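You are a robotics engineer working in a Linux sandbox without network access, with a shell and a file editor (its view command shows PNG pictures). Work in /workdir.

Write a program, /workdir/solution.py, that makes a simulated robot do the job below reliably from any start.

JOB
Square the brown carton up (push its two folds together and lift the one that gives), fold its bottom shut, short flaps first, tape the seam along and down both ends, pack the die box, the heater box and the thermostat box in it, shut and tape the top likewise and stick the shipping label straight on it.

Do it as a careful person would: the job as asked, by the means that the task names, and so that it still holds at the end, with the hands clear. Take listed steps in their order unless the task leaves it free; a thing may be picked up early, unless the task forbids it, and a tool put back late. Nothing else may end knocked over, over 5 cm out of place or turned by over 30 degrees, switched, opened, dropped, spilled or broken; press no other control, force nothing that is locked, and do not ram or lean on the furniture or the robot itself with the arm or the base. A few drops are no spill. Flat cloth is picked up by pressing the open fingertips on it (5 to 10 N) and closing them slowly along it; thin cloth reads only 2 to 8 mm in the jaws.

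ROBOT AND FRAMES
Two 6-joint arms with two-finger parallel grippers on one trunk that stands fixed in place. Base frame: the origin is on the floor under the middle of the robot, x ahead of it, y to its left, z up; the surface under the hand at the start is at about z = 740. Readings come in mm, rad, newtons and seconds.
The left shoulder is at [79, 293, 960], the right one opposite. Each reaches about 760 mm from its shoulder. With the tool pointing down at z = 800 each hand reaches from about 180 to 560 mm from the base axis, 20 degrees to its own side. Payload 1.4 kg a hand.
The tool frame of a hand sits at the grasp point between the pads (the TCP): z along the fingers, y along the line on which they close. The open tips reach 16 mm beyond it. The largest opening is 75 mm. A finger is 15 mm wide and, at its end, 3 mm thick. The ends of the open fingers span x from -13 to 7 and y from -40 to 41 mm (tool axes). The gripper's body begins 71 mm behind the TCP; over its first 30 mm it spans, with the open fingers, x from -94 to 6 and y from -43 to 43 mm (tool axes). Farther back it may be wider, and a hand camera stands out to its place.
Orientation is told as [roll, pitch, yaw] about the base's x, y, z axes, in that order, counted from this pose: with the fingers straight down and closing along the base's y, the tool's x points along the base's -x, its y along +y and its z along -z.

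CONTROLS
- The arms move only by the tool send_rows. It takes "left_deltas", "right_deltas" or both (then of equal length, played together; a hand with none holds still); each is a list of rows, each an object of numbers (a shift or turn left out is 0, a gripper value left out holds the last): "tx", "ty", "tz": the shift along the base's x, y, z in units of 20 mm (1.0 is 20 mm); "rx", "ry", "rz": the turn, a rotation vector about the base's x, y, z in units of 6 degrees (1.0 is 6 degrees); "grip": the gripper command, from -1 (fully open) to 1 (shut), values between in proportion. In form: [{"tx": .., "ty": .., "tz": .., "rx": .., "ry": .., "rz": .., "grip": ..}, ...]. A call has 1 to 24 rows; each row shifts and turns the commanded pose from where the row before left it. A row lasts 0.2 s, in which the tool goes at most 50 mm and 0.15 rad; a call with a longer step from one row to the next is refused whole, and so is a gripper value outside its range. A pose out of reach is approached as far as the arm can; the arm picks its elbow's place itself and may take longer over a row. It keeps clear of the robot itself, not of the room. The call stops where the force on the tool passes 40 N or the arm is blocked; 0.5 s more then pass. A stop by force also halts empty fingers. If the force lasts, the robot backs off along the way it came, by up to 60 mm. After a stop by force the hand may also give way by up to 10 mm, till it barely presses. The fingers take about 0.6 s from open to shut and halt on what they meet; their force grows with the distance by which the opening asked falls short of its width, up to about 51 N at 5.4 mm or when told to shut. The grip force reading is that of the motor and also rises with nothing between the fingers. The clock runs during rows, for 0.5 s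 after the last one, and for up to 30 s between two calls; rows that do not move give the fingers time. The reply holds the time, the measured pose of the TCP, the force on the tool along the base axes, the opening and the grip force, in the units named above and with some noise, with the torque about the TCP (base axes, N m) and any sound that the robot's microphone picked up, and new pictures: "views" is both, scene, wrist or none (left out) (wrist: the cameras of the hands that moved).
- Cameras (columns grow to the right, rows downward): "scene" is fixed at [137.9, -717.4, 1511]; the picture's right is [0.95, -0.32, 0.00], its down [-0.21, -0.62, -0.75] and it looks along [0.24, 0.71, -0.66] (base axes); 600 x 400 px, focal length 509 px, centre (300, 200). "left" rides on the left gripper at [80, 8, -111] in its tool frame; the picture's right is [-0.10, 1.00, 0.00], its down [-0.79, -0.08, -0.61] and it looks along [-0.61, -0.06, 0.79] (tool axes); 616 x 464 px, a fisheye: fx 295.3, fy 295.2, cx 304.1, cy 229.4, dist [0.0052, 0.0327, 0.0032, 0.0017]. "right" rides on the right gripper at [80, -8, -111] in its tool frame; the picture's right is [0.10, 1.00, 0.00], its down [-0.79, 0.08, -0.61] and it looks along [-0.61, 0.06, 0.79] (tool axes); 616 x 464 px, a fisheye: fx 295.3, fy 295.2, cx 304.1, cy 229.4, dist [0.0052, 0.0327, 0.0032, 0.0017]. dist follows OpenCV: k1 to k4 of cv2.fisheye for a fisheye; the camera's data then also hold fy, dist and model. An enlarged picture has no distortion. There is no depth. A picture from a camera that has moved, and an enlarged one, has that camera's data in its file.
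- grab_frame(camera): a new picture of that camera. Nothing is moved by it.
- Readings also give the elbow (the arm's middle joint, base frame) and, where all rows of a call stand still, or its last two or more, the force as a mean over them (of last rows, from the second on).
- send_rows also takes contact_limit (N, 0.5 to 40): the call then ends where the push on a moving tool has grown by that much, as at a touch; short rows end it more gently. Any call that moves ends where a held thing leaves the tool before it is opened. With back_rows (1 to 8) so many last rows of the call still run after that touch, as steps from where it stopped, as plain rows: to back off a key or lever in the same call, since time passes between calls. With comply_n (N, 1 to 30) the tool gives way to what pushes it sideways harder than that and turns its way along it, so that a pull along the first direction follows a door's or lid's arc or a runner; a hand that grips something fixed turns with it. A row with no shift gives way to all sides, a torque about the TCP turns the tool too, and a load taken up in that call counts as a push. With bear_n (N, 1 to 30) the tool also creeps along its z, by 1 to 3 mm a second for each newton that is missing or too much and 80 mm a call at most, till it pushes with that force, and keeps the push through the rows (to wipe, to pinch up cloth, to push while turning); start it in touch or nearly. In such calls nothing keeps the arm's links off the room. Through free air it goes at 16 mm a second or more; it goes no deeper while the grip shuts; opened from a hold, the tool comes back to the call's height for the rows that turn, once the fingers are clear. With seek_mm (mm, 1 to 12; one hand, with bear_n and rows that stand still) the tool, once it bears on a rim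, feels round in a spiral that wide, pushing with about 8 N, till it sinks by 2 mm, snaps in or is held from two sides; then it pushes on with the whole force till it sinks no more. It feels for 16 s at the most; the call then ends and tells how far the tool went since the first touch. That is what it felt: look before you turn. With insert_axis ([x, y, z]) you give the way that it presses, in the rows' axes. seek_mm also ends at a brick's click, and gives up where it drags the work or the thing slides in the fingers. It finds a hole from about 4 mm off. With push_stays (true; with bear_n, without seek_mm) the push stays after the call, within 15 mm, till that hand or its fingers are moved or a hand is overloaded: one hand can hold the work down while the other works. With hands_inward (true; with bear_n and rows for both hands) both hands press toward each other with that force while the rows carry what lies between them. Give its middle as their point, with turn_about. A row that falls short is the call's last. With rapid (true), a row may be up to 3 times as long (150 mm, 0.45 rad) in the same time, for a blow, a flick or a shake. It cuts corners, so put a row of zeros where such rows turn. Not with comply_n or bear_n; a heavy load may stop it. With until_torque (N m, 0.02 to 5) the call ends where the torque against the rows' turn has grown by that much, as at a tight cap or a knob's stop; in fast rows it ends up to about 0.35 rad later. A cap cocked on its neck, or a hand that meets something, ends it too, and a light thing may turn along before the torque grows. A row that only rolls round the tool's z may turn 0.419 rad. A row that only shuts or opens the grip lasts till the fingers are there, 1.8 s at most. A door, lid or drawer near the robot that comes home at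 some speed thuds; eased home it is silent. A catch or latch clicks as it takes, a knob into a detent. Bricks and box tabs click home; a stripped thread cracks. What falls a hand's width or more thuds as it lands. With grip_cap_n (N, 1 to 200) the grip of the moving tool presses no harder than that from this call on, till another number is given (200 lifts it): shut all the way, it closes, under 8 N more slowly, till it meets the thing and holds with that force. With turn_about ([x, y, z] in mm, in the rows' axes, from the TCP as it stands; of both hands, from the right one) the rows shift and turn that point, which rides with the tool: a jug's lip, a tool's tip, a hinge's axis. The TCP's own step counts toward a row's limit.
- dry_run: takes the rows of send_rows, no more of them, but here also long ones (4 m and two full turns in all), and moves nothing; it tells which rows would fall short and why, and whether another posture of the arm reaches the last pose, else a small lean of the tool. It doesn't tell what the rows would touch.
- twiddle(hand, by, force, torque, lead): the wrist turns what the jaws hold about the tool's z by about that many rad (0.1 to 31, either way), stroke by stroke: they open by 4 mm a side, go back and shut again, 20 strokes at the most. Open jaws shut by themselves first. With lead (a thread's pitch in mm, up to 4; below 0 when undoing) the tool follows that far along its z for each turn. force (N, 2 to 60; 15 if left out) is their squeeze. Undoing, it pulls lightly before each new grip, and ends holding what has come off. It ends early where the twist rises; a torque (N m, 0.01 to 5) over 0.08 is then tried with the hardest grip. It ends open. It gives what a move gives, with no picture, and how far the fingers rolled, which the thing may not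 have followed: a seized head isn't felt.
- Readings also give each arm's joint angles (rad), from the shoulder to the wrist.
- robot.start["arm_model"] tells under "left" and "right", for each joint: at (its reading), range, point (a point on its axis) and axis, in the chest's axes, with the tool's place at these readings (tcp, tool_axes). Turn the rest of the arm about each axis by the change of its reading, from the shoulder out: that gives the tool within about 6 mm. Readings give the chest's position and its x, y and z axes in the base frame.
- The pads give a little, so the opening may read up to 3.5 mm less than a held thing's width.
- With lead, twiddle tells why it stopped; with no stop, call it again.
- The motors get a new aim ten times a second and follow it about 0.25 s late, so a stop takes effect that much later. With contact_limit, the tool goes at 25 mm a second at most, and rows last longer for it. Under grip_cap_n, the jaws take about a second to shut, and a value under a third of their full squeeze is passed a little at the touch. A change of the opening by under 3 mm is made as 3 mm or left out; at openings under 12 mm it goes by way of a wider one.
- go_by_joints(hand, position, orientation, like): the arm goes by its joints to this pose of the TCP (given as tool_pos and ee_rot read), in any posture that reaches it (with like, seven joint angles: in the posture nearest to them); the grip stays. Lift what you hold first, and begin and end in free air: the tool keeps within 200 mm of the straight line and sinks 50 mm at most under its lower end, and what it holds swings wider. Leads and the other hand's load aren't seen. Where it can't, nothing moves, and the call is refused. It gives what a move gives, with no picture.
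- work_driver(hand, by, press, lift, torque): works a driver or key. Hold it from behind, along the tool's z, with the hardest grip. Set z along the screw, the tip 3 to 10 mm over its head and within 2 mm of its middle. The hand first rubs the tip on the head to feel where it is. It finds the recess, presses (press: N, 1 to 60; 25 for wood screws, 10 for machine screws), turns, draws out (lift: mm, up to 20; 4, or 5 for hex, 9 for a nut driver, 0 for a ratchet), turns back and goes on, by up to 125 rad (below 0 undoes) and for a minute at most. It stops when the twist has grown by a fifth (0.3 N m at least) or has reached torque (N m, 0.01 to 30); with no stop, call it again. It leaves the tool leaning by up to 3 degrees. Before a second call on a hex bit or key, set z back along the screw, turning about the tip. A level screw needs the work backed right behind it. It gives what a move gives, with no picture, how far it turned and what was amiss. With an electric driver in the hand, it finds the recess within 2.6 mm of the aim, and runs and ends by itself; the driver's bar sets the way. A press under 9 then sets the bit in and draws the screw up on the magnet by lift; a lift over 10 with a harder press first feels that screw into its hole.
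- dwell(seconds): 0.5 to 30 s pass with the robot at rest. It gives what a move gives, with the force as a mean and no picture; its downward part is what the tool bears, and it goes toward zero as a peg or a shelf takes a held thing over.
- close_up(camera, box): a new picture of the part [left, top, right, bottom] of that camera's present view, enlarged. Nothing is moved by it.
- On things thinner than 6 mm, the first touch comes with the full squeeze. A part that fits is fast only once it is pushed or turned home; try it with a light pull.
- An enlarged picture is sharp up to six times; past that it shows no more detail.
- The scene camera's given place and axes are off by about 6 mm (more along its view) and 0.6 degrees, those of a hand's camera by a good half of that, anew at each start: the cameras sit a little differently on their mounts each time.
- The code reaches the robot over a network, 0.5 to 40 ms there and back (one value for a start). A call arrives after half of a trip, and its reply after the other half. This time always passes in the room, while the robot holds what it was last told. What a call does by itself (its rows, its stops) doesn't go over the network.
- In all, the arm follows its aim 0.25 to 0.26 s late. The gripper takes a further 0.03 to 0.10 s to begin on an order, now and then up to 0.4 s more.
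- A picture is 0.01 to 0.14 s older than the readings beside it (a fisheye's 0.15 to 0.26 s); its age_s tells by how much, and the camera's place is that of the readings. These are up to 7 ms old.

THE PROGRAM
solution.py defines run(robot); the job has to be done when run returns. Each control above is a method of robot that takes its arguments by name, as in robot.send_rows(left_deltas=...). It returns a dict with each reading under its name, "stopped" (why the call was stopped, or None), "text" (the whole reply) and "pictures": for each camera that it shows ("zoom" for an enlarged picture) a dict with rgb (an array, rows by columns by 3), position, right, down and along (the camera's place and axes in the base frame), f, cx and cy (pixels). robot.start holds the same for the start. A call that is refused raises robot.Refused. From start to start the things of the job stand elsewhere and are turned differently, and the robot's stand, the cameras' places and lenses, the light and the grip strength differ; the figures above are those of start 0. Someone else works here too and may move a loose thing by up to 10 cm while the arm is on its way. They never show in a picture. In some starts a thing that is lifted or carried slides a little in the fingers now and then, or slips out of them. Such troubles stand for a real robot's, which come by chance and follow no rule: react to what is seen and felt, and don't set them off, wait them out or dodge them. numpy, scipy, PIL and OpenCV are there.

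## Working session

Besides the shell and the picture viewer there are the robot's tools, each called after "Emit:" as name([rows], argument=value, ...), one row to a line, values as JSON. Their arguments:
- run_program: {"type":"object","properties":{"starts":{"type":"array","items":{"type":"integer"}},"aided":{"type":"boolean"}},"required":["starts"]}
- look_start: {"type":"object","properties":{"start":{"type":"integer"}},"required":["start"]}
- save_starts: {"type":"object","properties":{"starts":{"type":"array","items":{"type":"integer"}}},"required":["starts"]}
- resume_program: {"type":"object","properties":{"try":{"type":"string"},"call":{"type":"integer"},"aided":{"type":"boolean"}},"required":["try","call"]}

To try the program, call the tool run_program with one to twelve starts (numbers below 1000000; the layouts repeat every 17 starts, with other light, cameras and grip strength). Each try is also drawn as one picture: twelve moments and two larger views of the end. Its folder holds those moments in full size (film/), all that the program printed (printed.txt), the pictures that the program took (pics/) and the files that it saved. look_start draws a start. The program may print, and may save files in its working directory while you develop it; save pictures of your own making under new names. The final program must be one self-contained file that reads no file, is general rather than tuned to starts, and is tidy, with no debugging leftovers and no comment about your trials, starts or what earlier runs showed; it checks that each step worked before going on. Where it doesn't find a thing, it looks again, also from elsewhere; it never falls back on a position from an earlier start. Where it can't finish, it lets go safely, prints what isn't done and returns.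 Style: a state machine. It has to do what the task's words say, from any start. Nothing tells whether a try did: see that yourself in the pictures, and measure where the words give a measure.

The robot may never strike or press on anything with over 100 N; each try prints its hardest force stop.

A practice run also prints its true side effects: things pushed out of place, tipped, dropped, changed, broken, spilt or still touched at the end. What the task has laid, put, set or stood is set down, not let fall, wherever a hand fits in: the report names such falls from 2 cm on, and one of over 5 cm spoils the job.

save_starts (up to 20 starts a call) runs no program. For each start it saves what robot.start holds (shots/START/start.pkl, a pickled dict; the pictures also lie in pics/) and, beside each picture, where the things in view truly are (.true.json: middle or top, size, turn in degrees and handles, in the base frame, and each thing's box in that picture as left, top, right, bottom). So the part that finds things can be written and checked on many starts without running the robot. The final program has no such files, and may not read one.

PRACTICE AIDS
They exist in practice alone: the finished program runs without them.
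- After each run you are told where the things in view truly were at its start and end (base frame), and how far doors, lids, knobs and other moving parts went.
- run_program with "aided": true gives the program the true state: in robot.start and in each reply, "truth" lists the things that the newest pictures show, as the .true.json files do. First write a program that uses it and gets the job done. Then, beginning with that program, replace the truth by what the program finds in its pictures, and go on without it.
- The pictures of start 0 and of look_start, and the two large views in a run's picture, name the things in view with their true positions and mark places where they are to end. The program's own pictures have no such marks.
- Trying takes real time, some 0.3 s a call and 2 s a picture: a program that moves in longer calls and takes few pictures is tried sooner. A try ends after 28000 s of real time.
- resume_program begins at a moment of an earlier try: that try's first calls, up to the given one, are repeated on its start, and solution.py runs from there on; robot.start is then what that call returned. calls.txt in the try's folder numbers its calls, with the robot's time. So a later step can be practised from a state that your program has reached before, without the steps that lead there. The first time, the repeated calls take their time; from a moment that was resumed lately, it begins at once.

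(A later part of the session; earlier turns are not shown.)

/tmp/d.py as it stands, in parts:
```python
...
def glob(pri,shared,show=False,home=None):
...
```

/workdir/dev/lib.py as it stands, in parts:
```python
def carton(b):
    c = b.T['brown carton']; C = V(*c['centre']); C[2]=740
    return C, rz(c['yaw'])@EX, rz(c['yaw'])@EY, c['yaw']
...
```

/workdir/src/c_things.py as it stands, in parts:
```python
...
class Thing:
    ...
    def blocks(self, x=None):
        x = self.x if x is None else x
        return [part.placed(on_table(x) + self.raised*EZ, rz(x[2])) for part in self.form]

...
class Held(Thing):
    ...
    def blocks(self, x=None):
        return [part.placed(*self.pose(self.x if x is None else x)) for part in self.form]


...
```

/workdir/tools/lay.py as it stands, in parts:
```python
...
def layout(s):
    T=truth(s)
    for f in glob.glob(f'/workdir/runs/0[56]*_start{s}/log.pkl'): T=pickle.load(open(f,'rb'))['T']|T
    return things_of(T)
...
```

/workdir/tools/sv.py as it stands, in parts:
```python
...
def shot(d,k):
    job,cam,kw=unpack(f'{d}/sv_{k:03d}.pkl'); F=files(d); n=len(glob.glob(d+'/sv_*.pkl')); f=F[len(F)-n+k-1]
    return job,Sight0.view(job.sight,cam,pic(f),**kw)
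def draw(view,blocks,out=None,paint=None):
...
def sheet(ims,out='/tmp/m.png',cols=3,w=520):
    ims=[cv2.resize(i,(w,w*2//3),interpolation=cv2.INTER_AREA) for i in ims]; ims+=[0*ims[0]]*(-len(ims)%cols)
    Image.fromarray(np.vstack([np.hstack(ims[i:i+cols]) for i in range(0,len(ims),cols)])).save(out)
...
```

```bash
cd /workdir && sed -n 251,470p src/h_job.py; cat src/dev.py
```

```text
            self.fold(flap, SHORT_FOLD)
            carton.x[4 + flap] = 55
        self.sight.locate('carton')
        creases = {LEFT if inward[1] < 0 else RIGHT: (crease, inward) for crease, inward in map(carton.crease, (0, 1))}
        axes = {h: rz(heading(inward)) @ self.lean(h, (16, 22), [(crease + 47*inward + z*EZ, heading(inward)) for z in (70, -45)], twists=(0,))
                for h, (crease, inward) in creases.items()}

        def both(*steps, **how):
            rig.move(**{h: [Goal(crease + d*inward + z*EZ, axes[h], 0, force and -force*EZ) for d, z, force in steps]
                        for h, (crease, inward) in creases.items()}, **how)
        self.space.approach(**{h: Goal(crease + 30*inward + 90*EZ, axes[h], 0) for h, (crease, inward) in creases.items()})
        self.sight.recheck('carton', *HANDS)
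        both((30, 60, None), settle=3)
        both((40, 38, 2), (52, 22, 4), (52, 5, 4), (51, -15, 4), (48, -30, 4), (45, -45, 4), speed=70)
        rig.call('dwell', seconds=25)
        both((52, -10, 3), (52, 20, 1), speed=70)
        both((30, 90, None))
        carton.x[4:6] = 80
        return 'fold_long_flaps'

    def fold_long_flaps(self):
        carton = self.carton
        self.turn_carton(-45)
        carton.x[2] = wrap(carton.x[2] + 45, 180) - 45
        carton.doubt[4:] = 0, 0, 15, 15
        for flap in (2, 3):
            if self.fold(flap, LONG_FOLD) > 25:
                self.failures['fold_long_flaps'] += 1
                expect(self.failures['fold_long_flaps'] < self.TRIES, "a long flap doesn't go down")
                return 'fold_short_flaps'
            carton.x[4 + flap] = 48
        self.taped = 0
        return 'tape_end'

    def tape_end(self):
        """Tapes up the far end and along the seam till past its middle; the left hand holds the flaps down at first."""
        rig, carton = self.rig, self.carton
        yaw = -45 - 180*self.taped
        self.shift_carton(V(*self.bench, yaw))
        self.sight.locate('tape gun')
        self.take(RIGHT, 'tape gun', TAPING_GRIP)

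        def roller(far, up, push=None):
            along, grip = -toward(carton.x[2] + 180*self.taped), self.held[RIGHT][1]
            ahead, back = -cosd(15)*EZ - sind(15)*along, sind(15)*EZ - cosd(15)*along
            return Goal(carton.top + far*along + up*EZ, np.column_stack([ahead, back, cross(ahead, back)]) @ grip.R,
                        push=None if push is None else push[0]*along - push[1]*EZ, point=grip.R.T @ (ROLLER - grip.at))

        def holder(up, push=None):
            along = -toward(carton.x[2] + 180*self.taped)
            return Goal(carton.top + 55*along + up*EZ, frame(-sind(35)*along - cosd(35)*EZ, y=cross(along, EZ)), 70,
                        None if push is None else -push[0]*along - push[1]*EZ)
        self.space.approach(left=holder(75), right=roller(-150, 55))
        self.sight.recheck('carton', LEFT, 'scene', tolerance=25)
        self.check_grip(RIGHT, TAPE, LEFT)
        along, point = -toward(carton.x[2] + 180*self.taped), roller(0, 0).point
        rig.move(left=holder(50), right=roller(-140, -65), settle=2, speed=100)
        for steps in ((30, 1), (18, 4)), ((9, 6), (2, 8)):
            rig.move(left=[holder(up, (0, force)) for up, force in steps], speed=50)
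            rig.steer(LEFT, [EZ])
        top = 2 - self.press(LEFT, -EZ, 13)
        expect(abs(top) < 14, "the long flaps don't go down")
        carton.forms, rig.heard = [carton.form._replace(upper_shut=shut) for shut in (False, True)], ''
        rig.move(right=roller(-118, -65, (1, 0)), speed=40)
        wall = -118 + self.press(RIGHT, along, 5, point)
        expect(abs(wall + 116) < 16, "the roller doesn't meet the carton's end")
        for up in (-45, -22, -3):
            rig.move(left=holder(top, (3, 13)), right=roller(wall, up, (5, -1)), speed=30)
            rig.steer(RIGHT, [along], point, 0.3)
            expect(up < -22 or 'rip' in rig.heard, "the tape doesn't take")
        rig.move(left=holder(top, (0, 13)), right=[roller(wall, 6, (3, -1)), roller(wall, 18, (0, 0)), roller(wall + 20, 20)], speed=40, settle=4)
        rig.move(right=[roller(wall + 22, 12, (0, 1)), roller(wall + 22, 10, (0, 9))], speed=30)
        for far in (-65, -35, -5, 30):
            rig.steer(RIGHT, [EZ], point, 0.3)
            rig.move(right=roller(far, 10, (0, 8)), speed=35)
            expect(norm(rig.where(RIGHT, point) - rig.wanted(RIGHT, point)[0]) < 18, "the roller doesn't run along the seam")
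            if far == -65:
                rig.move(left=[holder(12, (0, 0)), Goal(holder(25).at + 70*along), Goal(holder(60).at + 130*along)], speed=120)
        rig.move(right=[roller(30, 12, (0, 0)), roller(25, 40), roller(-40, 110)], speed=100)
        self.put(RIGHT, self.things['tape gun'].x)
        return 'check_tape'

    def check_tape(self):
        carton = self.carton
        self.stand_aside(*HANDS)
        view, out = self.sight.locate('carton'), toward(carton.x[2] + 180*self.taped)
        seam = [carton.top + far*out + side*cross(EZ, out) for far in range(-5, 96, 5) for side in (-12, 12)]
        if self.sight.shows(view, 'orange', np.array(seam)) < 0.9:
            self.failures['check_tape'] += 1
            expect(self.failures['check_tape'] < self.TRIES, "the tape doesn't stick")
            return 'tape_end'
        self.taped += 1
        carton.form, carton.forms = carton.forms[1], []
        carton.x[4:], carton.doubt[3:] = 0, 0
        return 'tape_end' if self.taped < 2 else 'stick_label' if carton.form.lower_shut else 'tip_over'

    def tip_over(self):
        """Lays the carton on its side, with the taped bottom away from the robot."""
        carton = self.carton
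        self.sight.locate('carton')
        if not carton.form.lying:
            self.turn_carton(-90)
            self.roll_carton(45, 100, self.bench, Carton.ON_ITS_SIDE)
            self.sight.locate('carton')
            expect(carton.form.lying, "the carton doesn't lie down")
        carton.forms = []
        return 'stand_up'

    def lane(self, name):
        """Where a box goes in the carton, as a function of the way along, aside and up, and of the hand's lean: its origin and axes."""
        along = toward(wrap(self.carton.x[2] - 45, 180) + 45)
        outward, along = cross(along, EZ), LANES[name][0]*along
        return lambda a, w, up, lean: (self.carton.place + a*along + w*outward + (8 + up)*EZ, rot(cross(outward, EZ), lean) @ rz(heading(along)))

    def pack(self):
        """Packs the next box: the long ones side by side at one end, the small one at the other."""
        rig, carton = self.rig, self.carton
        name = next(name for name in LANES if name not in self.packed)
        box = self.things[name]
        self.turn_carton(-136, self.bench + V(-15, 10))
        self.stand_aside(RIGHT)
        self.sight.locate(name, free=[LEFT])
        grip, worth = self.best_grip(LEFT, name, packing_grips(box), box.x)
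        if worth < -50:
            expect(self.move_box(name), f'no way to take the {name}')
            return 'pack'
        self.take(LEFT, name, grip)
        _, a, w, lean = LANES[name]

        def goal(*where, **how):
            origin, axes = self.lane(name)(*where)
            axes = axes @ rz(180*(grip.R[0, 0] < 0))
            return Goal(origin + axes @ grip.at, axes @ grip.R, point=TCP, **how)
        grip, near = self.held[LEFT][1], a - 10
        high = next((k for k in range(10, 40, 5) if self.space.rate(LEFT, goal(near, 0, 182, k).at, goal(near, 0, 182, k).R, TCP) > 10), 40)
        way = [(near, 0, 182, high), (near, 0.3*w, 70, max(lean, 6)), (a, w, 52, lean)]
        self.space.approach(left=goal(*way[0]))
        self.sight.recheck('carton', LEFT, 'scene', tolerance=25)
        grip = self.check_grip(LEFT, box.form, LEFT, 'scene')
        rig.move(left=goal(*way[0]), settle=3)
        rig.move(left=[goal(*where) for where in way[1:]], speed=100, settle=3)
        rig.move(left=goal(a, w, 7, lean, push=TOUCH), speed=60)
        self.let_go(LEFT, grip.width + 10)
        self.packed.append(name)
        rig.move(left=[goal(*where) for where in way[::-1]], speed=120)
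        origin, axes = self.lane(name)(a, w, 0, 0)
        box.x, box.raised = V(*origin[:2], heading(axes[:, 0])), 8
        self.sight.recheck(name, LEFT, tolerance=100)
        return 'pack' if len(self.packed) < len(LANES) else 'fold_short_flaps'

    def stick_label(self):
        """Peels the label off by its free end, lays it on from the other end, and presses it on."""
        rig, carton, feeder = self.rig, self.carton, self.things['label feeder']
        self.turn_carton(-90)
        self.stand_aside(RIGHT)
        self.sight.locate('label feeder', free=[LEFT])

        def jaws(along, pitch, side):
            return frame(cosd(pitch)*along - sind(pitch)*EZ, x=side*cross(EZ, along))

        def pinch(back, up=0, **how):
            return Goal(feeder.place - (47 + back)*feeder.axes[:, 1] + (75 + up)*EZ, jaws(feeder.axes[:, 1], pitch, side), **how)

        def laying(slope, back=0, up=0, **how):
            along = toward(wrap(carton.x[2] + 90, 180) - 90)
            middle = carton.top + 26*cross(along, EZ)
            return Goal(middle + (57 - back)*along - 101*(cosd(slope)*along - sind(slope)*EZ) + up*EZ, jaws(along, 32, side), **how)
        options = []
        for pitch, side in grid((30, 25, 20, 36, 42, 48), (1, -1)):
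            goals = pinch(0), pinch(45), pinch(0, 130), laying(46, 0, 35), laying(8), laying(8, 90, 50)
            rate = min(self.space.rate(LEFT, goal.at, goal.R, gap=26, touching=['carton', 'label feeder']) for goal in goals)
            options.append((min(rate, 15) - 0.3*abs(pitch - 30), pitch, side))
        _, pitch, side = max(options)
        self.space.approach(left=pinch(45, gap=26))
        self.sight.recheck('label feeder', LEFT, 'scene', tolerance=25)
        rig.move(left=pinch(30), settle=2)
        rig.move(left=pinch(0), speed=50, settle=2)
        rig.move(left=Goal(gap=0, push=TOUCH), hold=4, cap=200)
        rig.move(left=[pinch(0, up) for up in (75, 130)], speed=50)
        tcp, R = rig.pose(LEFT)
        rig.arm[LEFT].held = np.array([(x, -y, z, 16) for x in (-24, 24) for z, y in ((45, 0), (80, 0), (110, 0), (80, 20), (110, 30), (80, -20), (110, -30))], float)
        self.space.approach(left=laying(46, 0, 35))
        rig.arm[LEFT].held = np.zeros((0, 4))
        self.sight.recheck('carton', 'scene', LEFT, tolerance=25)
        rig.move(left=laying(46, 0, 20), settle=2)
        rig.move(left=[laying(slope) for slope in (44, 35, 25, 15, 10)], speed=40)
        along = toward(wrap(carton.x[2] + 90, 180) - 90)
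        middle = carton.top + 26*cross(along, EZ)
        axes = rz(heading(-along)) @ self.lean(RIGHT, (24, 32), [(middle + far*along + up*EZ, heading(-along)) for far in (36, -38) for up in (0, 60)])

        def dab(far):
            rig.move(right=Goal(middle + far*along + 20*EZ, axes, 0))
            rig.move(right=[Goal(middle + far*along, push=-force*EZ) for force in (1, 8)], speed=40, hold=2)
        self.space.approach(right=Goal(middle + 36*along + 60*EZ, axes, 0))
        dab(36)
        rig.move(left=Goal(gap=22, push=TOUCH), hold=3)
        rig.move(left=[laying(8, back, push=TOUCH) for back in (4, 50)], speed=25)
        rig.move(left=laying(8, 110, 70), speed=100)
        for far in (36, 0, -40):
            if far < 36:
                dab(far)
            rig.move(right=Goal(middle + far*along + 20*EZ), speed=80)
        return 'return_gun'

    def return_gun(self):
        gun = self.things['tape gun']
        self.stand_aside(LEFT)
        self.sight.locate('tape gun')
        if norm(gun.x[:2] - self.gun_home[:2]) > 15 or abs(wrap(gun.x[2] - self.gun_home[2])) > 8:
            self.move_gun(V(*self.gun_home[:2], gun.x[2] + wrap(self.gun_home[2] - gun.x[2])))
            return 'return_gun'
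        self.stand_aside(*HANDS)
        return 'done'
np.set_printoptions(precision=1, suppress=True, linewidth=200)
import pickle, base64, time, zlib, io, traceback, collections
NAMES={'tape gun':'red tape gun','label feeder':'shipping label'}
import sys; DEV0=sys._getframe().f_lineno
MAXT=3; RESUME=None; STOP='done'; LOG=[]
def log(*a):
    LOG.append(' '.join(str(x) for x in a)); open('log.txt','w').write('\n'.join(LOG)+'\n')
def caller(skip=()):
    return '<'.join(f'{f.name}:{f.lineno}' for f in traceback.extract_stack()[:-2][::-1] if f.name not in ('go','move','<lambda>','call','send','run','travel','approach','glances','step','logged','both','<listcomp>')+skip and f.lineno<DEV0 and 'solution' in f.filename)[:44]
class DevRig(Rig):
    def __init__(s, robot):
        s.T = {}; s.newest = {}; s.n = 0; s.pics=3
        s.note(robot.start); Rig.__init__(s, robot)
    def note(s, r):
        if r.get('truth') and r.get('pictures'):
            s.newest = {t['name'].replace('brown carton ', ''): t for t in r['truth']}; s.T.update(s.newest)
    def call(s, name, **kw):
        s.n += 1
        r = Rig.call(s, name, **kw); s.note(r)
        extra = [l for l in r['text'].split('\n') if l and not l.startswith(('left_','right_','clock','chest','left joints','right joints','truth','stops so far'))]
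        if extra and name=='send_rows': log(f'[{s.n}] TEXT', extra)
        if r.get('pictures'): log(f'[{s.n}] pic#{SHOT[0]+1}', kw.get('camera'), s.truth())
        return r
    def truth(s):
        o=[]
        for n,t in s.newest.items():
            if n=='brown carton': o.append(f"C{t['centre']}y{t['yaw']:.0f}t{t['tilt']}".replace('.0','').replace(' ',''))
            elif 'now' in t and (abs(t['now'])>2) and n not in ('back wall','right wall'): o.append(''.join(w[0] if w!='back' else 'k' for w in n.split()[:2])+f"={t['now']:.0f}")
        return ' '.join(sorted(o))
    def realign(s):
        if s.adrift: log('   REALIGN',s.adrift)
        Rig.realign(s)
    def move(s, **kw):
        try: Rig.move(s, **kw)
        finally:
            o = f"[{s.n}] t{s.now['clock']:.0f} {caller()}"+(f' MARGIN{s.margin:.0f}' if s.margin<2 else '')
            for h in HANDS:
                if kw.get(h):
                    g=kw[h][-1] if isinstance(kw[h],list) else kw[h]
                    p, R = s.pose(h); pc, Rc = s.wanted(h,g.point)
                    o += f" | {h[0]} {s.where(h,g.point).round()} e{s.where(h,g.point)-pc} r{np.degrees(norm(log_rot(R@Rc.T))):.0f} F{V(*s.now[h+'_contact_force']).round()} g{s.gap(h):.0f}"
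            snap=SNAP and any(k in o for k in SNAP)
            log(o.replace('. ',' ').replace('.]',']').replace('  ',' ').replace('  ',' '))
            if snap and sys.exc_info()[0] is None: JOB[0].sight.take('scene',JOB[0].carton.place+CORNERS*V(150,150,130)+130*EZ)
SNAP=()
def true_state(T,name,thing):
    if name=='carton':
        if 'left wall' in T and 'right wall' in T:
            a,b=V(*T['left wall']['centre']),V(*T['right wall']['centre']); return V(*((a+b)/2)[:2],heading(b-a))
        if 'back wall' in T and 'brown carton' in T:
            a,b=V(*T['back wall']['centre']),V(*T['brown carton']['centre']); return V(*((a+b)/2)[:2],T['brown carton']['yaw'])
    elif NAMES.get(name,name) in T:
        k=T[NAMES.get(name,name)]; return V(*k['centre'][:2],k['yaw'])
JOB=[None]; SHOT=[0]
def dump(name,*what):
    job=JOB[0]; step=job.__dict__.pop('step',None); f=io.BytesIO(); Pk(f).dump((job,*what)); open(name,'wb').write(zlib.compress(f.getvalue()))
    if step: job.step=step
class DevSight(Sight):
    def view(s,camera,picture,*a,**k):
        if JOB[0]: SHOT[0]+=1; dump(f'sv_{SHOT[0]:03d}.pkl',camera,k)
        return Sight0.view(s,camera,picture,*a,**k)
    def err(s,name):
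        t=s.things[name]; y=true_state(s.rig.newest,name,t)
        return f'{name} x={t.x.round()} err='+('?' if y is None else f'{V(*(t.x[:2]-y[:2]),wrap(t.x[2]-y[2],t.period))}')
    def locate(s,name,*a,**k):
        d=Sight0.locate(s,name,*a,**k); log('   LOCATE',s.err(name)); return d
    def recheck(s,name,*a,**k):
        try: return Sight0.recheck(s,name,*a,**k)
        finally: log('   RECHECK',s.err(name),LASTFIT[0])
    def check_hold(s,h,form,origin,axes,*a):
        r=Sight0.check_hold(s,h,form,origin,axes,*a); R=s.rig.pose(h)[1]
        n=JOB[0].held[h][0] if h in JOB[0].held else 'label'; t=s.rig.newest.get(NAMES.get(n,n)); c=V(0,0,29) if 'gun' in n else form[0].centre
        log('   HOLD',n,r and f'{R.T@(r[0]-origin)}{R.T@np.degrees(log_rot(r[1]@axes.T))}',LASTFIT[0],t and f"true y{t['yaw']} t{t['tilt']}"+''.join(f" | {o+a@c-V(*t['centre'])} y{heading(a[:,0]):.0f} t{np.degrees(np.arccos(a[2,2])):.0f}" for o,a in [(origin,axes)]+[r]*bool(r))); return r
    def shows(s,*a):
        r=Sight0.shows(s,*a); log('   SHOWS',round(r,2)); r<0.9 and log('TROUBLE shows'); return r
LASTFIT=['']; Fit0=Fit
class Fit(Fit0):
    def __init__(f,*a,**k):
        Fit0.__init__(f,*a,**k); LASTFIT[0]=f'm{f.match:.2f} s{f.sight:.2f} n{f.matched:.0f}'
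Sight0=Sight; Sight=DevSight
class Pk(pickle.Pickler):
    def persistent_id(s,o):
        if isinstance(o,type) and globals().get(o.__name__) is o and (o is Form or o.__module__==Pk.__module__): return o.__name__
        if o is ROBOT: return 'ROBOT'
        if o is Block.RING: return 'RING'
        if o is CORNERS: return 'CORNERS'
        if isinstance(o,np.ndarray) and o.size>20000: return 'NONE'
class Up(pickle.Unpickler):
    def persistent_load(s,n): return Block.RING if n=='RING' else None if n=='NONE' else globals()[n]
def patch(job): pass
def run(robot):
    global ROBOT; ROBOT=robot
    if RESUME:
        job,state=Up(io.BytesIO(zlib.decompress(base64.b64decode(RESUME)))).load()
        job.sight.wide.grey=np.zeros((400,600)); [t.__dict__.setdefault('forms',[]) for t in job.things.values()]; patch(job)
    else:
        job=Job(DevRig(robot)); state='survey'
    step=job.step; JOB[0]=job
    def logged(state):
        dump(f'ck_{job.rig.n:04d}_{state}.pkl',state)
        log(f'=== {state} call {job.rig.n} t{job.rig.now["clock"]:.0f}')
        if state==STOP or sum(l.startswith('TROUBLE') for l in LOG)>=MAXT: return 'done'
        try: return step(state)
        except Trouble as why:
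            log('TROUBLE',why,[f'{f.name}:{f.lineno}' for f in traceback.extract_tb(why.__traceback__)][2:]); raise
    job.step=logged
    try: job.run(state)
    finally: print(f'calls {job.rig.n} t {job.rig.now["clock"]:.0f}')
```

```bash
cd /workdir && cat mk.sh tools/l.sh tools/lg.sh tools/sv.py tools/mont.py; ls runs/069_start7 | head -30; ls runs/069_start7/pics | tail -30; tools/l.sh 069 552 640 230
```

```text
#!/bin/bash
# ./mk.sh [dev|final] ; CK=glob STOP=state X=extra.py
cd /workdir
cat src/[a-y]_*.py > solution.py
if [ "$1" = final ]; then cat src/z_run.py >> solution.py; else
cat src/dev.py >> solution.py
[ -n "$X" ] && cat $X >> solution.py
[ -n "$PY" ] && echo "$PY" >> solution.py
[ -n "$STOP" ] && echo "STOP='$STOP'" >> solution.py
if [ -n "$CK" ]; then f=$(ls $CK); echo "RESUME = '$(base64 -w0 $f)'" >> solution.py; echo $f; fi
fi
python3 -m py_compile solution.py
#!/bin/bash
# l.sh RUN FROM TO [width]: compact log between two call numbers
awk -v a=$2 -v b=$3 '/^\[[0-9]+\]/{n=substr($1,2)+0} n>=a && n<=b' runs/$1*/log.txt | sed -E -e 's/<[a-z_]+:[0-9]+//g' -e 's/ +/ /g' -e 's/\[ /[/g' -e 's/([0-9])\.[0-9]+/\1/g' -e 's/\. / /g' -e 's/\.\]/]/g' -e 's/-0([] ])/0\1/g' | cut -c1-${4:-190} | uniq
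#!/bin/bash
# lg.sh runs/NNN_startS : states, troubles, sightings
grep -E "^===|TROUBLE|LOCATE|RECHECK|HOLD|SHOWS|TEXT|MARGIN|REALIGN" $1/log.txt | sed -e 's/\. */ /g' -e 's/  */ /g' | cut -c1-${2:-170}
# exec this; then job,view=shot('runs/064_start7',k); draw(view,blocks,out)
import glob, json, os
from PIL import Image
exec(''.join(open(f).read() for f in sorted(glob.glob('/workdir/src/[a-y]_*.py')))+open('/workdir/src/dev.py').read())
ROBOT=None
def pic(f):
    d=json.load(open(f[:-4]+'.json')); d['rgb']=np.array(Image.open(f).convert('RGB')); return d
def unpack(f):
    r=Up(io.BytesIO(zlib.decompress(open(f,'rb').read()))).load(); r[0].sight.wide.grey=np.zeros((400,600)); return r
def files(d): return [f for f in sorted(glob.glob(d+'/pics/*.png')) if not os.path.basename(f).startswith('000')]
def shot(d,k):
    job,cam,kw=unpack(f'{d}/sv_{k:03d}.pkl'); F=files(d); n=len(glob.glob(d+'/sv_*.pkl')); f=F[len(F)-n+k-1]
    return job,Sight0.view(job.sight,cam,pic(f),**kw)
def draw(view,blocks,out=None,paint=None):
    im=np.clip(view.rgb*170,0,255) if paint is None else np.dstack([np.clip(view.paint(paint),0,1)*255]*3)
    im=(im*(0.55+0.45*view.whole[...,None])).astype(np.uint8).copy()
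    o=view.outline(blocks) if blocks else None
    if o is not None:
        a,b,sh,n,p=o; uv=view.project(np.vstack([k.corners() for k in blocks])); at=uv[a]+sh[:,None]*(uv[b]-uv[a])
        off,clear,sight=view.edges(at,n,p,5)
        for q,f,c,s in zip(at,off,clear,sight): cv2.circle(im,(round(q[0]),round(q[1])),1,(0,255,0) if c>0.3 and abs(f)<2.5 else (255,0,0) if s else (0,120,255),-1)
    if out: Image.fromarray(im).save(out)
    return im
def sheet(ims,out='/tmp/m.png',cols=3,w=520):
    ims=[cv2.resize(i,(w,w*2//3),interpolation=cv2.INTER_AREA) for i in ims]; ims+=[0*ims[0]]*(-len(ims)%cols)
    Image.fromarray(np.vstack([np.hstack(ims[i:i+cols]) for i in range(0,len(ims),cols)])).save(out)
def log(*a): pass
#!/usr/bin/env python3
import sys
from PIL import Image, ImageDraw
# usage: mont.py out cols width files...
out=sys.argv[1]; cols=int(sys.argv[2]); w=int(sys.argv[3]); fs=sys.argv[4:]
ims=[Image.open(f).convert('RGB') for f in fs]
ims=[i.resize((w,int(i.height*w/i.width)),Image.LANCZOS) for i in ims]
h=max(i.height for i in ims)
rows=(len(ims)+cols-1)//cols
W=Image.new('RGB',(cols*w,rows*h))
for k,(i,f) in enumerate(zip(ims,fs)):
    d=ImageDraw.Draw(i); d.rectangle([0,0,150,12],fill=(0,0,0)); d.text((2,0),f.split('/')[-1][:-4],fill=(255,255,0))
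    W.paste(i,((k%cols)*w,(k//cols)*h))
W.save(out)
calls.txt
ck_0165_tape_end.pkl
ck_0212_check_tape.pkl
ck_0214_tape_end.pkl
ck_0280_check_tape.pkl
ck_0282_tip_over.pkl
ck_0307_stand_up.pkl
ck_0322_pack.pkl
ck_0389_pack.pkl
ck_0408_pack.pkl
ck_0454_pack.pkl
ck_0485_fold_short_flaps.pkl
ck_0552_fold_long_flaps.pkl
ck_0606_tape_end.pkl
ck_0619_tape_end.pkl
ck_0631_tape_end.pkl
film
film.png
log.txt
pics
printed.txt
solution.py
sv_001.pkl
sv_002.pkl
sv_003.pkl
sv_004.pkl
sv_005.pkl
sv_006.pkl
sv_007.pkl
sv_008.pkl
655_right.json
655_right.png
662_zoom.json
662_zoom.png
664_zoom.json
664_zoom.png
666_right.json
666_right.png
668_right.json
668_right.png
670_left.json
670_left.png
673_left.json
673_left.png
675_scene.json
675_scene.png
677_zoom.json
677_zoom.png
678_zoom.json
678_zoom.png
680_right.json
680_right.png
681_right.json
681_right.png
683_left.json
683_left.png
685_left.json
685_left.png
687_scene.json
687_scene.png
[552] t910 fold_short_flaps:1677 | l [385 -51 928] e[0 0 -1] r0 F[-1 -1 -1] g0 | r [385 -195 928] e[1 0 -1 ] r0 F[-1 0 -1] g0
=== fold_long_flaps call 552 t910
[553] t911 make_way:668<t | r [369 -296 900] e[0 0 1] r0 F[3 -1 0] g0
[554] pic#106 scene C[313,-121,792]y89t90 fb=90 lb=90 lt=84 lw=88 rb=90 rt=78
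[555] t915 peek:1078<turn | r [364 -166 942] e[-1 0 -1] r1 F[-2 -2 -1] g0
[556] pic#107 right C[313,-121,792]y89t90 fb=90 lb=90 lt=84 lw=88 rb=90 rt=78
 LOCATE carton x=[379 -111 -90 87 85 80 1 -5] err=[-6 10 1]
[557] t918 clamp:1209 | l [379 18 901] e[0 -1 0] r0 F[2 -3 1] g0 | r [381 -243 902] e[0 -1 2] r1 F[2 0 -1] g0
[558] pic#108 left C[313,-121,792]y89t90 fb=90 lb=90 lt=84 lw=88 rb=90 rt=78
[559] pic#109 right C[313,-121,792]y89t90 fb=90 lb=90 lt=84 lw=88 rb=90 rt=78
 RECHECK carton x=[388 -116 -91 87 84 79 -2 -2] err=[2 5 0] m0 s0 n261
[561] t921 clamp:1211 | r [383 -234 812] e[2 0 1] r1 F[2 -2 -1] g0
[562] t922 clamp:1211 | r [381 -235 811] e[0 0 0] r0 F[1 0 -2] g0
[562] t922 clamp:1211 | l [378 13 812] e[0 0 1] r0 F[1 0 2] g0 | r [381 -235 811] e[0 0 0] r0 F[1 0 -2] g0
[563] t924 clamp:1215 | l [377 -11 813] e[-1 -4 3] r1 F[2 6 -1] g0 | r [381 -215 810] e[0 0 0] r1 F[0 -8 0] g0
[564] t926 clamp:1220 | l [355 -18 815] e[6 0 0] r1 F[0 8 -1] g0 | r [409 -214 810] e[-5 1 -4] r2 F[0 -7 -1] g0
[565] t928 clamp:1220 | l [318 -52 815] e[6 0 1 ] r2 F[-7 10 2] g0 | r [457 -200 811] e[-1 -1 -3] r1 F[3 -4 -3] g0
[566] t928 clamp:1220 | l [317 -53 815] e[6 -1 4] r2 F[-4 8 2] g0 | r [458 -198 809] e[0 0 0] r1 F[4 -6 -1] g0
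[567] t930 clamp:1222 | l [298 -39 815] e[0 -1 2 ] r1 F[2 -2 -1] g0 | r [476 -211 820] e[3 1 6] r2 F[-4 1 0] g0
[568] t931 clamp:1223 | l [295 -34 902] e[2 0 1] r1 F[0 0 -2] g0 | r [478 -216 897] e[1 0 -3] r2 F[0 1 -2] g0
[569] pic#110 scene C[342,-173,792]y132t90 fb=90 lb=90 lt=84 lw=88 rb=90 rt=78
[570] pic#111 scene C[342,-173,792]y132t90 fb=90 lb=90 lt=84 lw=88 rb=90 rt=78
[571] t935 peek:1078<turn | r [337 -144 947] e[-1 5 3] r1 F[2 1 0] g0
[572] pic#112 right C[342,-173,792]y132t90 fb=90 kb=90 lt=84 lw=88 rb=90 rt=78
 LOCATE carton x=[398 -129 -49 87 84 82 -3 -3] err=[4 -5 -1]
[573] t938 make_way:668<fold_long | r [419 -302 1155] e[-3 0 9 ] r1 F[0 1 -2] g0
[574] pic#113 scene C[342,-173,792]y132t90 fb=90 kb=90 lb=90 lt=84 rb=90 rt=78
[575] t941 peek:1078<fold_long_fl | r [347 -155 936] e[-4 -2 -7] r2 F[0 -1 1] g0
[576] pic#114 right C[342,-173,792]y132t90 fb=90 lb=90 lt=84 lw=88 rb=90 rt=78
 LOCATE carton x=[396 -126 -48 87 84 82 -2 -3] err=[2 -2 0]
[577] t944 fold:1323 | r [324 -189 936] e[2 -1 3] r1 F[2 2 1] g0
[578] t948 fold:1323 | l [469 -62 932] e[-2 2 0] r1 F[-5 2 -1] g0
[579] pic#115 left C[342,-173,792]y132t90 fb=90 kb=90 lt=84 lw=88 rb=90 rt=78
[580] pic#116 right C[342,-173,792]y132t90 fb=90 kb=90 lt=84 lw=88 rb=90 rt=78
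 RECHECK carton x=[391 -122 -49 87 84 82 4 -3] err=[-3 1 0] m0 s0 n191
[582] t950 fold:1326 | l [461 -63 823] e[0 0 -3] r0 F[4 -1 -1] g0
[583] t951 fold:1326 | l [459 -61 822] e[-2 0 -5] r0 F[0 1 -2] g0
[584] t952 fold:1326 | l [460 -60 823] e[-1 1 -4 ] r1 F[-2 0 0] g0
[584] t952 fold:1326 | l [460 -60 823] e[-1 1 -4 ] r1 F[-2 0 0] g0 | r [317 -180 898] e[0 0 -1] r1 F[0 0 1] g0
[585] t954 fold:1328 | l [445 -73 820] e[-3 0 -6] r1 F[6 1 -1] g0 | r [348 -152 901] e[-1 2 2] r1 F[-8 -6 4] g0
[586] t959 fold:1329 | l [457 -67 819] e[8 4 -8] r3 F[4 -1 -1] g0 | r [335 -156 829] e[-40 -23 -15] r10 F[-5 -6 20] g0
[587] t960 fold:1331 | l [470 -56 833] e[4 2 0 ] r1 F[-3 3 0] g0 | r [354 -145 894] e[-6 -1 -4] r2 F[-2 0 -2] g0
[588] t962 fold:1332 | l [469 -58 936] e[4 0 2] r2 F[-1 0 -1] g0 | r [351 -147 933] e[-3 3 0] r1 F[0 -1 -2] g0
[589] t965 make_way:668<fold_long | l [605 295 1139] e[1 -1 -4 ] r1 F[5 0 3] g0 | r [300 -271 977] e[-1 0 1] r0 F[0 1 -2] g0
[590] pic#117 scene C[360,-156,792]y131t90 fb=90 ft=7 lb=90 lt=84 lw=89 rb=90 rt=78
[591] t968 peek:1078<fold_long_fl | r [351 -145 941] e[4 0 -1] r2 F[-1 -2 0] g0
[592] pic#118 right C[360,-156,792]y131t90 fb=90 ft=7 lb=90 lt=84 lw=89 rb=90 rt=78
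[593] pic#119 right C[360,-156,792]y131t90 fb=90 ft=7 lb=90 lt=84 lw=89 rb=90 rt=78
[594] t972 peek:1078<fold_long_fl | l [318 -27 898] e[-1 1 1] r0 F[2 -2 0] g0
[595] pic#120 left C[360,-156,792]y131t90 fb=90 ft=7 kb=90 lt=84 lw=89 rb=90 rt=78
[596] pic#121 left C[360,-156,792]y131t90 fb=90 ft=7 kb=90 lt=84 lw=89 rb=90 rt=78
 LOCATE carton x=[420 -103 -42 87 84 82 48 -1] err=[6 5 7]
[597] t977 fold:1323 | l [490 -31 932] e[1 2 -1] r0 F[-4 3 -1] g0
[598] t980 fold:1323 | r [350 -171 934] e[-2 1 0] r1 F[2 1 0] g0
[599] pic#122 left C[360,-156,792]y131t90 fb=90 ft=7 kb=90 lb=90 lt=84 lw=89 rt=78
[600] pic#123 right C[360,-156,792]y131t90 fb=90 ft=7 kb=90 lb=90 lt=84 lw=89 rt=78
 RECHECK carton x=[414 -109 -50 87 84 82 51 -2] err=[0 -1 -1 ] m0 s0 n159
[602] t982 fold:1326 | r [359 -183 827] e[1 0 0] r1 F[-3 -1 1] g0
[602] t982 fold:1326 | l [489 -51 901] e[1 -1 0] r1 F[2 0 2] g0 | r [359 -183 827] e[1 0 0] r1 F[-3 -1 1] g0
[603] t984 fold:1328 | l [465 -72 894] e[7 7 -4] r2 F[8 5 2] g0 | r [369 -172 829] e[1 0 1] r1 F[-5 -4 1] g0
[604] t989 fold:1329 | l [461 -78 851] e[26 25 5] r6 F[3 8 19] g0 | r [362 -181 822] e[-6 -9 -4] r4 F[-3 -2 0] g0
[605] t991 fold:1331 | l [452 -84 888] e[5 6 -9] r2 F[0 0 -2] g0 | r [347 -189 830] e[-6 -2 -3] r2 F[2 1 -1] g0
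[606] t992 fold:1332 | l [453 -84 928] e[0 0 -4] r1 F[0 0 -1] g0 | r [356 -187 936] e[2 0 2] r1 F[-1 -2 -1] g0
=== tape_end call 606 t992
[607] pic#124 scene C[345,-179,792]y137t90 fb=90 ft=7 kb=90 lb=90 lt=83 lw=89 rt=78
[608] t994 make_way:668<t | r [299 -269 975] e[-1 1 0] r1 F[0 0 -2] g0
[609] pic#125 scene C[345,-179,792]y137t90 ft=7 kb=90 lb=90 lt=83 lw=89 rb=90 rt=78
[610] t997 peek:1078<tape | r [397 -180 931] e[5 -2 -1] r2 F[-4 -1 -1] g0
[611] pic#126 right C[345,-179,792]y137t90 fb=90 ft=7 kb=90 lb=90 lt=83 lw=89 rt=78
[612] t999 peek:1078<tape | r [333 -149 922] e[-3 2 0] r1 F[2 1 1] g0
[613] pic#127 right C[345,-179,792]y137t90 fb=90 ft=7 kb=90 lt=83 lw=89 rb=90 rt=78
[614] t1003 peek:1078<tape | l [338 -22 900] e[1 -1 4] r1 F[2 -1 2] g0
[615] pic#128 left C[345,-179,792]y137t90 fb=90 ft=7 kb=90 lt=83 lw=89 rb=90 rt=78
[616] t1007 peek:1078<tape | l [416 -34 934] e[-1 3 1] r0 F[-5 3 -2] g0
[617] pic#129 left C[345,-179,792]y137t90 fb=90 ft=7 kb=90 lt=83 lw=89 rb=90 rt=78
[618] t1009 make_way:668<t | r [340 -303 1107] e[-2 -1 5] r1 F[0 0 -1] g0
[619] pic#130 scene C[345,-179,792]y137t90 ft=7 kb=90 lb=90 lt=83 lw=89 rt=78
TROUBLE can't find the carton ['tape_end:1699', 'shift_carton:1265', 'locate:1939', 'locate:1107', 'expect:25']
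=== tape_end call 619 t1009
[620] t1012 back_off:1407 | l [414 -18 961] e[-1 0 -4] r1 F[0 0 -1] g0 | r [347 -305 1203] e[7 -1 -4] r1 F[0 2 -3] g0
[621] pic#131 scene C[345,-179,792]y137t90 ft=7 kb=90 lb=90 lt=83 lw=89 rt=78
[622] pic#132 scene C[345,-179,792]y137t90 ft=7 kb=90 lb=90 lt=83 lw=89 rt=78
[623] t1015 peek:1078<tape | r [367 -134 939] e[0 0 -2 ] r1 F[0 0 2] g0
[624] pic#133 right C[345,-179,792]y137t90 ft=7 kb=90 lb=90 lt=83 lw=89 rt=78
[625] pic#134 right C[345,-179,792]y137t90 ft=7 kb=90 lb=90 lt=83 lw=89 rt=78
[626] t1020 peek:1078<tape | l [338 -21 900] e[0 -1 4] r1 F[2 -2 0] g0
[627] pic#135 left C[345,-179,792]y137t90 ft=7 kb=90 lb=90 lt=83 lw=89 rt=78
[628] t1023 peek:1078<tape | l [389 -13 909] e[0 1 -5] r1 F[-2 2 -1] g0
[629] pic#136 left C[345,-179,792]y137t90 ft=7 kb=90 lb=90 lt=83 lw=89 rt=78
[630] t1026 make_way:668<t | l [485 146 1168] e[-1 0 8] r1 F[0 0 -2] g0 | r [370 -302 1226] e[-5 0 6 ] r1 F[0 0 -2] g0
[631] pic#137 scene C[345,-179,792]y137t90 ft=7 lt=83 rt=78
TROUBLE can't find the carton ['tape_end:1699', 'shift_carton:1265', 'locate:1939', 'locate:1107', 'expect:25']
=== tape_end call 631 t1026
```

```bash
cd /workdir && grep -n "===" runs/064_start7/log.txt; tools/l.sh 064_start7 130 165 200 | grep -v "pic#.*left\|make_way\|peek"; cat > /tmp/v.py <<'E'
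exec(open('/workdir/tools/sv.py').read())
import sys
d=glob.glob('/workdir/runs/'+sys.argv[1]+'*')[0]
ims=[]
for k in map(int,sys.argv[2:]):
    job,v=shot(d,k); im=draw(v,job.carton.blocks()); cv2.putText(im,str(k),(5,25),0,0.8,(255,255,0),2); ims.append(im)
sheet(ims)
E
cp /tmp/v.py tools/v.py; python3 tools/v.py 069 106 107 112 115 116 117 118 122 123
```

```text
1:=== survey call 0 t0
16:=== ready_gun call 14 t22
33:=== make_room call 28 t48
34:=== square_up call 28 t48
80:=== stand_up call 70 t129
95:=== stand_up call 81 t146
99:=== fold_short_flaps call 83 t148
150:=== fold_long_flaps call 125 t228
198:=== tape_end call 165 t289
246:=== tape_end call 203 t337
303:=== tape_end call 251 t401
359:=== tape_end call 297 t463
426:=== check_tape call 356 t547
449:=== tape_end call 375 t578
512:=== tape_end call 429 t652
577:=== check_tape call 486 t735
598:=== tape_end call 503 t764
[130] pic#37 right C[316,-116,861]y-91t90 lb=84 lw=87 rb=84
 RECHECK carton x=[389 -122 -91 87 79 80 -1 -2] err=[0 -2 0] m0 s0 n274
[132] t235 clamp:1207 | l [388 1 880] e[1 -1 0] r1 F[-2 2 0] g0 | r [389 -245 884] e[3 0 5] r1 F[2 -1 -2] g0
[133] t236 clamp:1207 | r [387 -245 878] e[1 0 0] r0 F[0 -1 1] g0
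[133] t236 clamp:1207 | l [388 1 880] e[1 -1 0] r1 F[-3 3 0] g0 | r [387 -245 878] e[1 0 0] r0 F[0 -1 1] g0
[134] t238 clamp:1211 | l [385 -17 880] e[-1 0 1] r1 F[2 3 1] g0 | r [383 -223 881] e[-2 2 1] r1 F[1 -5 -1] g0
[135] t240 clamp:1216 | l [352 -25 882] e[-1 -1 -1] r1 F[1 4 0] g0 | r [416 -221 880] e[-1 1 -2] r1 F[0 -5 -1] g0
[136] t242 clamp:1216 | l [311 -53 883] e[0 -1 0] r1 F[-4 5 -2] g0 | r [457 -196 884] e[-1 2 1] r1 F[1 -2 -1] g0
[137] t243 clamp:1216 | l [312 -53 881] e[0 -1 2] r1 F[-5 4 2] g0 | r [457 -196 879] e[-1 2 0] r1 F[4 -4 0] g0
[138] t244 clamp:1218 | l [301 -38 885] e[3 0 2] r1 F[0 -2 -1] g0 | r [471 -212 883] e[-1 0 1] r0 F[-4 1 0] g0
[139] t246 clamp:1219 | l [294 -33 970] e[1 0 0] r1 F[0 1 -2] g0 | r [476 -215 968] e[-1 2 -1 ] r1 F[0 0 -2] g0
[140] pic#38 scene C[336,-173,861]y-44t90 lb=84 lw=88 rb=84
 LOCATE carton x=[386 -124 -44 88 67 69 -1 1] err=[-2 0 0]
[141] pic#39 scene C[336,-173,861]y-44t90 lb=84 lw=88 rb=84
 LOCATE carton x=[386 -123 -44 88 67 69 -1 1] err=[-2 0 0]
[142] t251 fold:1319 | r [314 -192 1005] e[-2 -1 3] r1 F[2 0 2] g0
[143] t254 fold:1319 | l [454 -56 1003] e[-1 0 1] r0 F[-5 2 -2] g0
[145] pic#41 right C[336,-173,861]y-44t90 lb=84 lw=88 rb=84
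 RECHECK carton x=[387 -124 -45 88 67 69 0 -2] err=[0 0 0] m0 s0 n189
[147] t257 fold:1322 | r [317 -188 966] e[-1 0 -2] r1 F[0 0 -2] g0
[148] t258 fold:1322 | r [320 -188 971] e[1 0 1] r0 F[0 1 -1] g0
[148] t258 fold:1322 | l [454 -60 896] e[1 0 0] r1 F[1 0 1] g0 | r [320 -188 971] e[1 0 1] r0 F[0 1 -1] g0
[149] t260 fold:1324 | l [441 -73 893] e[0 -2 -2] r1 F[6 2 1] g0 | r [351 -158 969] e[1 0 0] r0 F[-6 -5 3] g0
[150] t264 fold:1325 | l [443 -72 893] e[1 -1 -2] r1 F[3 0 -1] g0 | r [373 -135 913] e[0 0 -1] r1 F[0 -1 14] g0
[151] t266 fold:1327 | l [457 -57 904] e[0 -1 2] r0 F[-5 2 -1] g0 | r [358 -149 965] e[-1 0 -1] r0 F[0 1 -2] g0
[152] t268 fold:1328 | l [459 -58 998] e[2 -1 -3] r1 F[-5 2 -3] g0 | r [352 -156 1002] e[0 0 0 ] r0 F[0 0 -3] g0
[154] pic#42 scene C[342,-172,861]y-44t90 fb=49 lb=87 lw=89 rb=86
 LOCATE carton x=[391 -121 -44 89 67 69 46 1] err=[-1 0 0]
[155] t274 fold:1319 | l [457 -50 1003] e[-2 2 0] r0 F[0 0 0] g0 | r [325 -189 998] e[1 0 -4] r1 F[-1 -2 -1] g0
[157] pic#44 right C[342,-172,861]y-44t90 fb=49 lb=87 lw=89 rb=86
 RECHECK carton x=[392 -119 -45 89 67 69 51 -1] err=[0 1 0] m0 s0 n217
[159] t277 fold:1322 | l [459 -53 965] e[1 0 -3] r0 F[4 -2 2] g0 | r [331 -184 896] e[3 1 0 ] r1 F[0 -1 1] g0
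[160] t278 fold:1322 | l [459 -53 965] e[0 0 -3] r0 F[3 -2 0] g0 | r [327 -185 896] e[0 0 0 ] r0 F[2 0 0] g0
[161] t279 fold:1322 | l [457 -52 965] e[-1 1 -4] r1 F[0 -1 -1] g0
[161] t279 fold:1322 | l [457 -52 965] e[-1 1 -4] r1 F[0 -1 -1] g0 | r [326 -185 896] e[0 0 0] r0 F[0 0 0] g0
[162] t281 fold:1324 | l [433 -80 966] e[4 2 -1] r1 F[7 4 3] g0 | r [342 -173 898] e[3 0 1] r1 F[-7 -4 0] g0
[163] t285 fold:1325 | l [409 -104 915] e[3 2 0] r1 F[0 4 16] g0 | r [342 -175 897] e[3 -1 0] r1 F[-3 -2 0] g0
[164] t287 fold:1327 | l [418 -94 964] e[0 0 -3 ] r1 F[0 0 -2] g0 | r [325 -188 905] e[1 0 2] r1 F[2 1 -1] g0
[165] t289 fold:1328 | l [425 -87 1002] e[0 -1 0] r0 F[-4 2 -2] g0 | r [325 -189 1007] e[1 0 4] r2 F[-2 0 -2] g0
=== tape_end call 165 t289
```

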